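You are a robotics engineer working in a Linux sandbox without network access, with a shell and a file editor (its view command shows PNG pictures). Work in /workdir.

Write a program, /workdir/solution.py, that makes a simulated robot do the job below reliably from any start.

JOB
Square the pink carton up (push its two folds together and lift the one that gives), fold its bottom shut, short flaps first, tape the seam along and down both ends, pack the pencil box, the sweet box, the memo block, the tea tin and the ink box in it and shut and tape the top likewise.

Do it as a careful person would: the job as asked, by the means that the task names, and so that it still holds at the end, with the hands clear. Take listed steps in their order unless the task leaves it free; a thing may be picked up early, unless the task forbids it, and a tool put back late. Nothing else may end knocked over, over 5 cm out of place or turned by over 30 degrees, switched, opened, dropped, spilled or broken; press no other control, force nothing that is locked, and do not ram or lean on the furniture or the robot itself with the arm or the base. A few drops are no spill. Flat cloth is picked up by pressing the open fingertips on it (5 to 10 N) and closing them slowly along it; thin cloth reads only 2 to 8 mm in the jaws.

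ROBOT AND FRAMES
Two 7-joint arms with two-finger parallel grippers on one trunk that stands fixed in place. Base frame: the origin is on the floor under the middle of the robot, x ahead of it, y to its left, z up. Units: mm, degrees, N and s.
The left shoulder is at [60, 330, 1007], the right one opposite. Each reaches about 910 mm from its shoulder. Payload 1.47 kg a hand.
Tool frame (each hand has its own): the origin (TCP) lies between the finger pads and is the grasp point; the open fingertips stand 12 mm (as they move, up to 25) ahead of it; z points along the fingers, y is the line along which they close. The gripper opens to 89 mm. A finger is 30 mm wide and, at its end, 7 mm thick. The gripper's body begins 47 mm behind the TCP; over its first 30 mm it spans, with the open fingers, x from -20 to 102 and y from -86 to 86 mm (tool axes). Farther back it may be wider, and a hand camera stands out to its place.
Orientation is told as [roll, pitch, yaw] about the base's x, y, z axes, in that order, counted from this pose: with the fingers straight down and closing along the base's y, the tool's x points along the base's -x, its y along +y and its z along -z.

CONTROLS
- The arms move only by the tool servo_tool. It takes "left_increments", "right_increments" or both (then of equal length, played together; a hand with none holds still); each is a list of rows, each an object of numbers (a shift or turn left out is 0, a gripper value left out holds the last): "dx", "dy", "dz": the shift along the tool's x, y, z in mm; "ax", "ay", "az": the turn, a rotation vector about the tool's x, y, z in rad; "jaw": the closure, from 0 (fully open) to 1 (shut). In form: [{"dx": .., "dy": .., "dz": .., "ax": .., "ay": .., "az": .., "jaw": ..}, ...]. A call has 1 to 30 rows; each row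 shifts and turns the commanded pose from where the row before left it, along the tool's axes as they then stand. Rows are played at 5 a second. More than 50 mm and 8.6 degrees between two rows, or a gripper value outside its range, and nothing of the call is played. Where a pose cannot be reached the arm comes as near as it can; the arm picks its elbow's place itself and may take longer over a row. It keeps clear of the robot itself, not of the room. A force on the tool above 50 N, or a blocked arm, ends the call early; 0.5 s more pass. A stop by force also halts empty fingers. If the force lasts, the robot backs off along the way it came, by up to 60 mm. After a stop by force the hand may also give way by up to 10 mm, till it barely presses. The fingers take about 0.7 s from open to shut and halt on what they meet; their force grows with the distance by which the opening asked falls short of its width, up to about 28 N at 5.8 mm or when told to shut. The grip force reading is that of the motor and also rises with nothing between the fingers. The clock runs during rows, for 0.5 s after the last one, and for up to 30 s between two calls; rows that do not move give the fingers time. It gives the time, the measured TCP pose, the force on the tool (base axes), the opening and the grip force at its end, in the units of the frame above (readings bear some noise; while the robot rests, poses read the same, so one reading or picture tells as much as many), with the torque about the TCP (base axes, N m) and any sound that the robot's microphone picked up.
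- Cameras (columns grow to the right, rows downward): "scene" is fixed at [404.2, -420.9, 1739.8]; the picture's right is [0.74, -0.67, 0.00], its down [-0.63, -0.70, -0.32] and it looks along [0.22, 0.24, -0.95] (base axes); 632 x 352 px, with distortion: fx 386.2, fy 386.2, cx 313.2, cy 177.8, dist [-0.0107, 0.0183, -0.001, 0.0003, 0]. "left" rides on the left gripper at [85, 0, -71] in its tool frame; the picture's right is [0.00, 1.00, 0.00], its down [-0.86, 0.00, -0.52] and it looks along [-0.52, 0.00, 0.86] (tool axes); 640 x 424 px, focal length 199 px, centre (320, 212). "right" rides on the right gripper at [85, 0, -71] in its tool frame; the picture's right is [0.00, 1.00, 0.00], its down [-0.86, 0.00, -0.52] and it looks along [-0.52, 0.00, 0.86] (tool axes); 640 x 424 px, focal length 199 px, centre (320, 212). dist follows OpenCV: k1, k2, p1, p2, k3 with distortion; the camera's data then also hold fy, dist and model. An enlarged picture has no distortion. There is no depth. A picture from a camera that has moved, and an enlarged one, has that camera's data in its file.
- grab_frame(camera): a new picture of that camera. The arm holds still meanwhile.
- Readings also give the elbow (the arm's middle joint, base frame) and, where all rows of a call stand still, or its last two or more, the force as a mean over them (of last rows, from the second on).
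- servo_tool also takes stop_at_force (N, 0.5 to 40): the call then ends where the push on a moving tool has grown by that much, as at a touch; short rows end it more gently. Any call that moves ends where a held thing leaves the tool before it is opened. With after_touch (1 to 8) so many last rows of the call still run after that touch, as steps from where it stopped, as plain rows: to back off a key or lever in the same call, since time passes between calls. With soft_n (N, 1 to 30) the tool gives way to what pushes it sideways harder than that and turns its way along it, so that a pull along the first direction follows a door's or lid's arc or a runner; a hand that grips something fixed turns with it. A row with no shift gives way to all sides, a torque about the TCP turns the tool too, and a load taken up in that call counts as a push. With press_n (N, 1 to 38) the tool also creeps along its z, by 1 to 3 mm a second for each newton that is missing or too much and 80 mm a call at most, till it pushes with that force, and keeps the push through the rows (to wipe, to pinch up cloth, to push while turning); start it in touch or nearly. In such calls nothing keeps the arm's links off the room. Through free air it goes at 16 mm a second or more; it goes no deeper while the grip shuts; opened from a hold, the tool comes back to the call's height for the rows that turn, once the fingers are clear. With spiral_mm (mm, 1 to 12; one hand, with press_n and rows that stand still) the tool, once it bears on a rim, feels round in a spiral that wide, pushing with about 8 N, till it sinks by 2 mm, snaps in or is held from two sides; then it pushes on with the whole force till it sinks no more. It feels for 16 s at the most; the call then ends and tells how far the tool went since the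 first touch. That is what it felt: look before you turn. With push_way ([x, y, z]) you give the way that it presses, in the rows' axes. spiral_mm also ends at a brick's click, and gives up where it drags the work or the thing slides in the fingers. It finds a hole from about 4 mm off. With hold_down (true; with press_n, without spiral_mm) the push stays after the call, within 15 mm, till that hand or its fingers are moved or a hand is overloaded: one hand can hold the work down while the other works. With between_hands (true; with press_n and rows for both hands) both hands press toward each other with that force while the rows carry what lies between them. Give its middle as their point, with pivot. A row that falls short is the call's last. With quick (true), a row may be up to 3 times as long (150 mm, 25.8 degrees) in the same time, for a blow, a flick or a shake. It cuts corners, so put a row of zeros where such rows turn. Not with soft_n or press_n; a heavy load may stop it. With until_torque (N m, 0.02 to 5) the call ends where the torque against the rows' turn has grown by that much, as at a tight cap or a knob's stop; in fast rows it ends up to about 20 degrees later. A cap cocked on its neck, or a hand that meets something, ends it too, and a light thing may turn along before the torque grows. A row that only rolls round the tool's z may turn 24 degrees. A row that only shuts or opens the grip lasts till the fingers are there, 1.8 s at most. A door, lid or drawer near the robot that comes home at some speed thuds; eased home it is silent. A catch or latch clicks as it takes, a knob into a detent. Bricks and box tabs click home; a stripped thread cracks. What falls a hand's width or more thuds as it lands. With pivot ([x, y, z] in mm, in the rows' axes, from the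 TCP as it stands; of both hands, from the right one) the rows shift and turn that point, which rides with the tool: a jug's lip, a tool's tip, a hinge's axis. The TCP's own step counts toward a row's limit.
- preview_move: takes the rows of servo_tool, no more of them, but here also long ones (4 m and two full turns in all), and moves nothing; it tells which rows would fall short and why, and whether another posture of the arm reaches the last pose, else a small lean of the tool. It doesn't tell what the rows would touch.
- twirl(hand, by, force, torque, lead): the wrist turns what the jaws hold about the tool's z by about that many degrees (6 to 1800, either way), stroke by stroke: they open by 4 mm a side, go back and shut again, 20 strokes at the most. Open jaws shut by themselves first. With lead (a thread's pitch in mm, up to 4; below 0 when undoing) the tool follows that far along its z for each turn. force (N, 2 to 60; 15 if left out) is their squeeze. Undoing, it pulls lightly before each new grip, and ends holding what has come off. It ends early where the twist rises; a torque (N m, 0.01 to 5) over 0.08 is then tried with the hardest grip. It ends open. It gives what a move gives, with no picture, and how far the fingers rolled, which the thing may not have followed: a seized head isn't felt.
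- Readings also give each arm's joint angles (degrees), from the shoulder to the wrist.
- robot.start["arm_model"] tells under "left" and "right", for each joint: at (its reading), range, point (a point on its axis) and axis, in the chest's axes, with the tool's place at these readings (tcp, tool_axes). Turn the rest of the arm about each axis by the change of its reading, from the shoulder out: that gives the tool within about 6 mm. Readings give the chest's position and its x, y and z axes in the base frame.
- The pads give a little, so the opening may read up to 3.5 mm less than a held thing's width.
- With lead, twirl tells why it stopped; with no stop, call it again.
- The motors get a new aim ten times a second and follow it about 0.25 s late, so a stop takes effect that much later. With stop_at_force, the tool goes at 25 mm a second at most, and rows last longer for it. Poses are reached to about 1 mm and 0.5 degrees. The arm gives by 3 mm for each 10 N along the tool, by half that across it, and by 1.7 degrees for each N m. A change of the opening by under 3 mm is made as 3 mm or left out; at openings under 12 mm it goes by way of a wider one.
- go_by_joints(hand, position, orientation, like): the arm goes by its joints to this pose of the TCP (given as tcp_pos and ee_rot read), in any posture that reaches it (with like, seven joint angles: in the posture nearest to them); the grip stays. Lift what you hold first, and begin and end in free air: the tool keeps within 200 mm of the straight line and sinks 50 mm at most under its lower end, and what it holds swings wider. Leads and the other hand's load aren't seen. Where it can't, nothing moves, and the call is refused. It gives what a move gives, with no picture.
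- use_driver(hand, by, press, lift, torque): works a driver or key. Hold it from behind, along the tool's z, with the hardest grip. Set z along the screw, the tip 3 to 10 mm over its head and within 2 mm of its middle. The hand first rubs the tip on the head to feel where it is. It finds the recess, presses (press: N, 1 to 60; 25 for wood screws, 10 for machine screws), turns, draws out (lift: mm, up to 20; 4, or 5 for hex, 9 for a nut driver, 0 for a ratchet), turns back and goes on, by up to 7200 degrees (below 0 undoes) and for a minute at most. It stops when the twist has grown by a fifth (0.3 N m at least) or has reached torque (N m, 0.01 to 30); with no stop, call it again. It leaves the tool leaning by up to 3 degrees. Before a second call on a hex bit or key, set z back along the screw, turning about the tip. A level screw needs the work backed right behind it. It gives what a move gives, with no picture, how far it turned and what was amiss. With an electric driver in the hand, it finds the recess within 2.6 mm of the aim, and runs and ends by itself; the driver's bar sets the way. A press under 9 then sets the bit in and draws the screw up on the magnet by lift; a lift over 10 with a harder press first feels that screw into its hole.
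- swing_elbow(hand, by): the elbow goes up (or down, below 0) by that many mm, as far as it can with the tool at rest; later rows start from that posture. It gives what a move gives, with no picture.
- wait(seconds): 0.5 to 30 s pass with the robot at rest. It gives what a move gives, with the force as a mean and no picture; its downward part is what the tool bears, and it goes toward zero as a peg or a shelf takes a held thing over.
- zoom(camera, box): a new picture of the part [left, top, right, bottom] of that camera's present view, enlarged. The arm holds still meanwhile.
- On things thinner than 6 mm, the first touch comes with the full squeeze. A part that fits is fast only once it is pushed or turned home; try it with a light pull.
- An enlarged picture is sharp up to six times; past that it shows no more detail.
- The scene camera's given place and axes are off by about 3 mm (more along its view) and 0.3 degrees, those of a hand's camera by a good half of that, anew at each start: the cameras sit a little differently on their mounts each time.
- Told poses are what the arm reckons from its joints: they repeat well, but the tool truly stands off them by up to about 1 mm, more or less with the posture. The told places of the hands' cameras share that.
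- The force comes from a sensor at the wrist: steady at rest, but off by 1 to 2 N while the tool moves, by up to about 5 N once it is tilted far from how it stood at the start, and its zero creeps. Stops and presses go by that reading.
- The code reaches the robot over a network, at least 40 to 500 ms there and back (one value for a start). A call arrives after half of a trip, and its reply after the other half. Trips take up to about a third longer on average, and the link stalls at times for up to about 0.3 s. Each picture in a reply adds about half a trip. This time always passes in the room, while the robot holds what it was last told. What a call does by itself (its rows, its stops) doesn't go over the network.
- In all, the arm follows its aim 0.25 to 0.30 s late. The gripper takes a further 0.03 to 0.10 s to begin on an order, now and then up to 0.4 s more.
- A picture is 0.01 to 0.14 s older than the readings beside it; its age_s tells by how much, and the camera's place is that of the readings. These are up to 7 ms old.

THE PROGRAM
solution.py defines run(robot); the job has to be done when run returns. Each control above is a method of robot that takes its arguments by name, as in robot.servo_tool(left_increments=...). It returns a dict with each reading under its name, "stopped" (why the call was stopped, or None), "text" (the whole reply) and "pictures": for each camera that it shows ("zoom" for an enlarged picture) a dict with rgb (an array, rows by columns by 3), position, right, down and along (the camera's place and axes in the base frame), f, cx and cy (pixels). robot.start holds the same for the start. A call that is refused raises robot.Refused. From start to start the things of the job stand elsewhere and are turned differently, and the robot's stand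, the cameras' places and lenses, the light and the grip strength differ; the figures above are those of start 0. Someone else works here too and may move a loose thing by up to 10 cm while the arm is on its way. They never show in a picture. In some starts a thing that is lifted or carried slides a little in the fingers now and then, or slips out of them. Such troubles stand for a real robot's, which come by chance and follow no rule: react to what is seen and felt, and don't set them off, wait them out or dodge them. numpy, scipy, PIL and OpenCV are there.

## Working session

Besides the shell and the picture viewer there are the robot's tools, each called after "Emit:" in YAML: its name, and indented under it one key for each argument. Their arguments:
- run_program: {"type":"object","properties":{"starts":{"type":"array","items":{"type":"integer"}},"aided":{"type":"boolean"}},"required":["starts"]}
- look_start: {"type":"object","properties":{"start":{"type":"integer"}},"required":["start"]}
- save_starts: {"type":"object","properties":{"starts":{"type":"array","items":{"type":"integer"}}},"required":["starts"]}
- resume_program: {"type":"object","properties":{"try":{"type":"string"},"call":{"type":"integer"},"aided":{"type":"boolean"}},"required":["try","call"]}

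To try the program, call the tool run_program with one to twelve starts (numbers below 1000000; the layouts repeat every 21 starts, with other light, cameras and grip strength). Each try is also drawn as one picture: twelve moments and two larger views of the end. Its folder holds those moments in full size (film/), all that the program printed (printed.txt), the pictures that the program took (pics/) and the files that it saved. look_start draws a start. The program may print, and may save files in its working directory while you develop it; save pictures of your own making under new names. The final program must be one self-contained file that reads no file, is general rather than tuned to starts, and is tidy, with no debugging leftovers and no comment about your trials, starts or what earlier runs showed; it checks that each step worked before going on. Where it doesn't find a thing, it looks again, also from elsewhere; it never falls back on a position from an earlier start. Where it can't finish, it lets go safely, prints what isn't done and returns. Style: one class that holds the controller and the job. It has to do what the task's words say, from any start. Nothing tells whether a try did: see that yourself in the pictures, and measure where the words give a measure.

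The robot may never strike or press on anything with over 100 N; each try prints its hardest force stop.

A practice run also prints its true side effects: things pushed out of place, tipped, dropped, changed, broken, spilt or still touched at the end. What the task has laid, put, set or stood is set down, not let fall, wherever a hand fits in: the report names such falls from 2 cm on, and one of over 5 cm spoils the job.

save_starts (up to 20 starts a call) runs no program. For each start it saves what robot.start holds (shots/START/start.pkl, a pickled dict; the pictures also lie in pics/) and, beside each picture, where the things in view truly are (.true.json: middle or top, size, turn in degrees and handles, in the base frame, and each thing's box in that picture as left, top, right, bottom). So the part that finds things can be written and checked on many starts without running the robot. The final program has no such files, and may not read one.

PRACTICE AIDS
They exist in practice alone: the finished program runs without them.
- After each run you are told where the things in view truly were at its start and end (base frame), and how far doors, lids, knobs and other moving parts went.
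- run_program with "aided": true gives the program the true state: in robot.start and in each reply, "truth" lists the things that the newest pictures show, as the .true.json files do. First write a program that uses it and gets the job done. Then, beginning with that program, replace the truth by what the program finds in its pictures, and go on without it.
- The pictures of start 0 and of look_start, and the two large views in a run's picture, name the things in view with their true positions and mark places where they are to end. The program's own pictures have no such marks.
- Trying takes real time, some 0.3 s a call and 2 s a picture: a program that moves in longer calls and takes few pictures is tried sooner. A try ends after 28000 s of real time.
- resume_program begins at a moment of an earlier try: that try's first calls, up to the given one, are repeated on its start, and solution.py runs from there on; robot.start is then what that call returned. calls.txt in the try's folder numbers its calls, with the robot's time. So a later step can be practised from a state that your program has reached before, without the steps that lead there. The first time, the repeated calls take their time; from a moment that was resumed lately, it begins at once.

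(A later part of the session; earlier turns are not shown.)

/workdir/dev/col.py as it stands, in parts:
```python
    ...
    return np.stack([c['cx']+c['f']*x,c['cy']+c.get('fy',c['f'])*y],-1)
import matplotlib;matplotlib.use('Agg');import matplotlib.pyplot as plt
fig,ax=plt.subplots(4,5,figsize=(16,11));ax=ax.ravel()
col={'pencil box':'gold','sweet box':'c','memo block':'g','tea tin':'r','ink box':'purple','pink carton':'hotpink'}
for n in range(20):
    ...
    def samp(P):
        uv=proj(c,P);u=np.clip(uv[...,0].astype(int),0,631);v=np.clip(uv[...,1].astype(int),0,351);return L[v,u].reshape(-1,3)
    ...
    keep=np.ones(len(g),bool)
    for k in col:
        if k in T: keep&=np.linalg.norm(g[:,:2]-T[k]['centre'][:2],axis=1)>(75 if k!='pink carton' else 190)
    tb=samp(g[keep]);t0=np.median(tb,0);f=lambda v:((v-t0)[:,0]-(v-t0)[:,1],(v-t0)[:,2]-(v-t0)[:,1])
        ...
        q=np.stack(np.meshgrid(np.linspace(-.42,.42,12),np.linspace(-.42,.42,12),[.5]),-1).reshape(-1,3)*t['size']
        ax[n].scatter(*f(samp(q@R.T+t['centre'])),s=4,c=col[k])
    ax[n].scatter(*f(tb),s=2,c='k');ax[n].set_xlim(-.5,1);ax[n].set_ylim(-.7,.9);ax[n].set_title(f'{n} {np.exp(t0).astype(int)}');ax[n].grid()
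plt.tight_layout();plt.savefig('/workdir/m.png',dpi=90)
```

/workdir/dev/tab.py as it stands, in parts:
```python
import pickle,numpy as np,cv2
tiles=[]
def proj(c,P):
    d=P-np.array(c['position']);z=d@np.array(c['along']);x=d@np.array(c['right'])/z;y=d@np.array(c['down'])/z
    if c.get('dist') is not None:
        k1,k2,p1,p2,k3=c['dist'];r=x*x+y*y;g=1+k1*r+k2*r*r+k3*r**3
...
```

View /workdir/m.png

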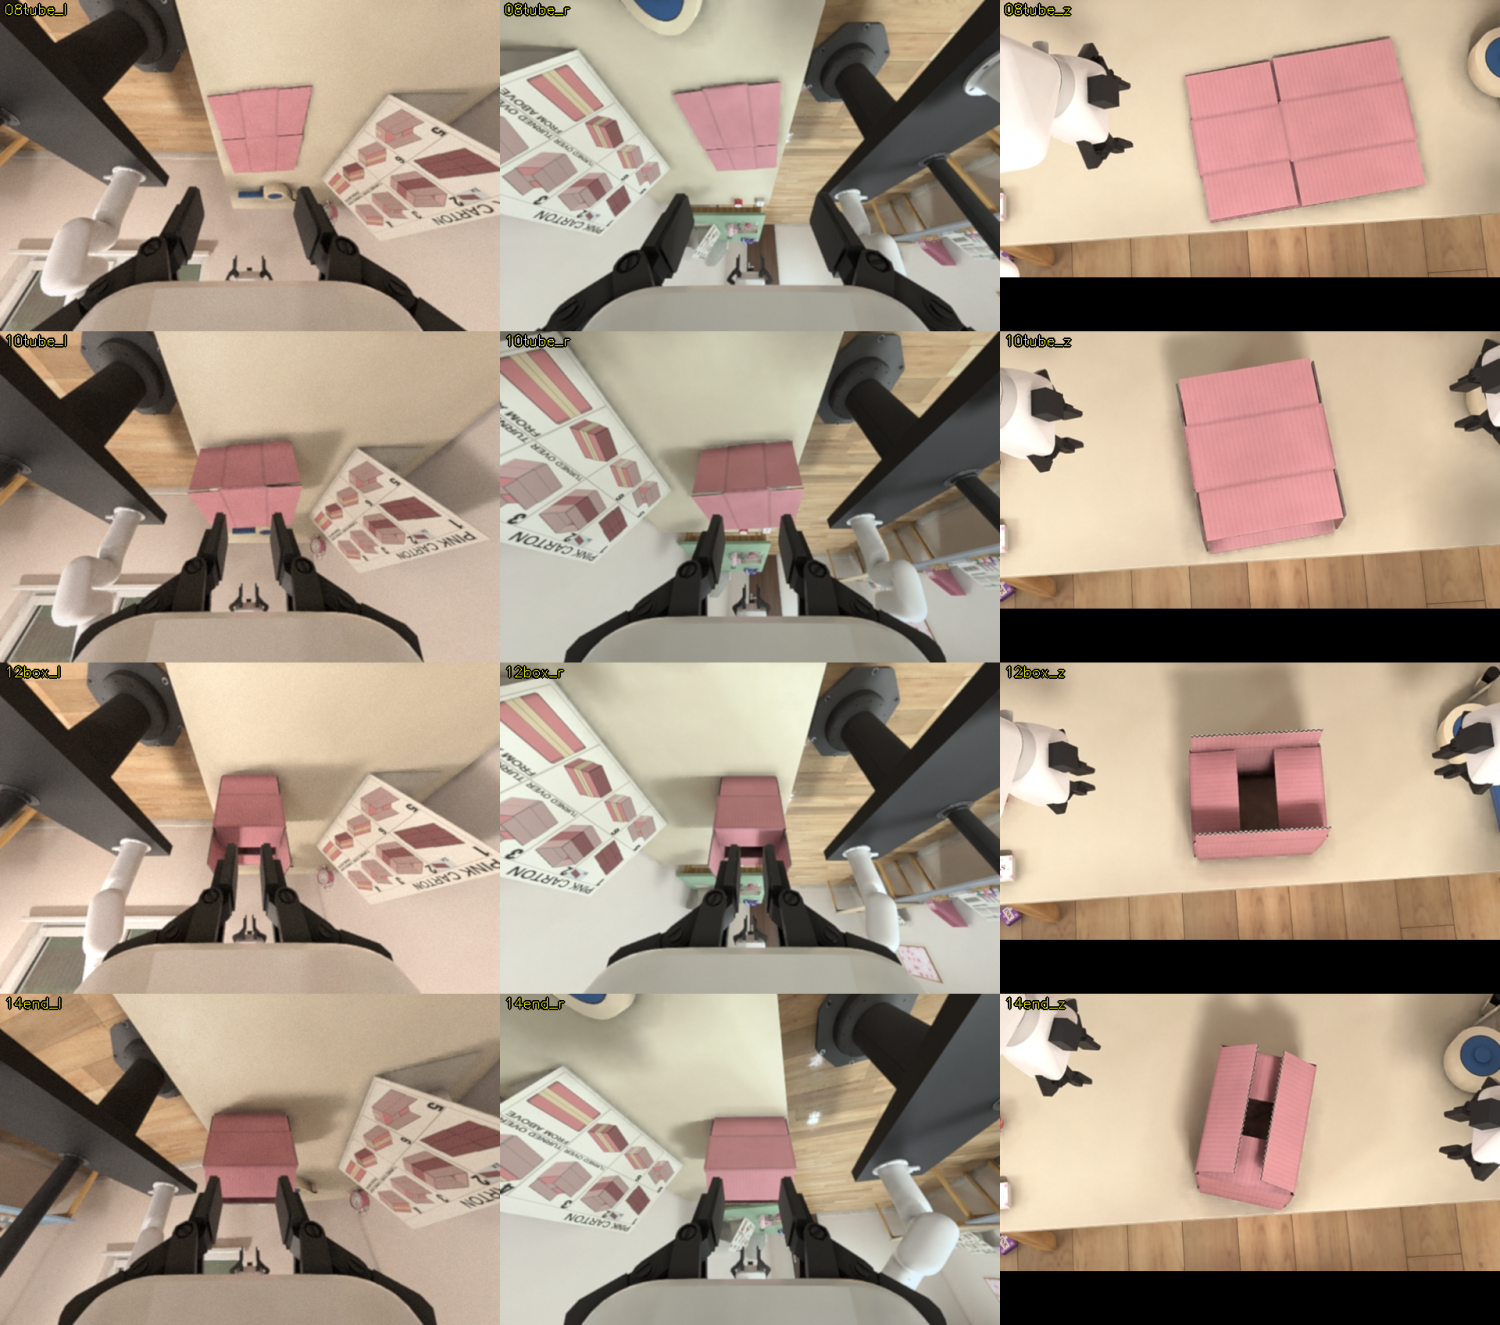

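```bash
cd /workdir; python3 - <<'E'
s=open('dev/col.py').read()
s=s.replace("import matplotlib;matplotlib.use('Agg');import matplotlib.pyplot as plt\nfig,ax=plt.subplots(4,5,figsize=(16,11));ax=ax.ravel()\n","""tiles=[]
def scatter(im,xy,c):
    for x,y in zip(*xy): cv2.circle(im,(int((x+.5)*200),int((.8-y)*170)),1,c,-1)
""")
s=s.replace("col={'pencil box':'gold','sweet box':'c','memo block':'g','tea tin':'r','ink box':'purple','pink carton':'hotpink'}","col={'pencil box':(0,200,230),'sweet box':(230,200,0),'memo block':(0,160,0),'tea tin':(0,0,220),'ink box':(160,0,120),'pink carton':(200,120,255)}")
s=s.replace("    for k in col:\n        if k not in T: continue","""    tile=np.full((255,300,3),255,np.uint8)
    for v in np.arange(-.8,1.1,.2):
        g_=200 if abs(v)>.01 else 120
        cv2.line(tile,(int((v+.5)*200),0),(int((v+.5)*200),255),(g_,)*3);cv2.line(tile,(0,int((.8-v)*170)),(300,int((.8-v)*170)),(g_,)*3)
    for k in col:
        if k not in T: continue""")
s=s.replace("ax[n].scatter(*f(samp(q@R.T+t['centre'])),s=4,c=col[k])","scatter(tile,f(samp(q@R.T+t['centre'])),col[k])")
s=s[:s.index("    ax[n].scatter(*f(tb)")]+"""    scatter(tile,f(tb),(0,0,0));cv2.putText(tile,f'{n} {np.exp(t0).astype(int)}',(3,14),0,.45,(0,0,0));cv2.rectangle(tile,(0,0),(299,254),(0,0,0));tiles.append(tile)
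cv2.imwrite('/workdir/m.png',np.vstack([np.hstack(tiles[i:i+5]) for i in range(0,20,5)]))
"""
open('dev/col.py','w').write(s)
E
python3 dev/col.py
```

```text
(no output)
```

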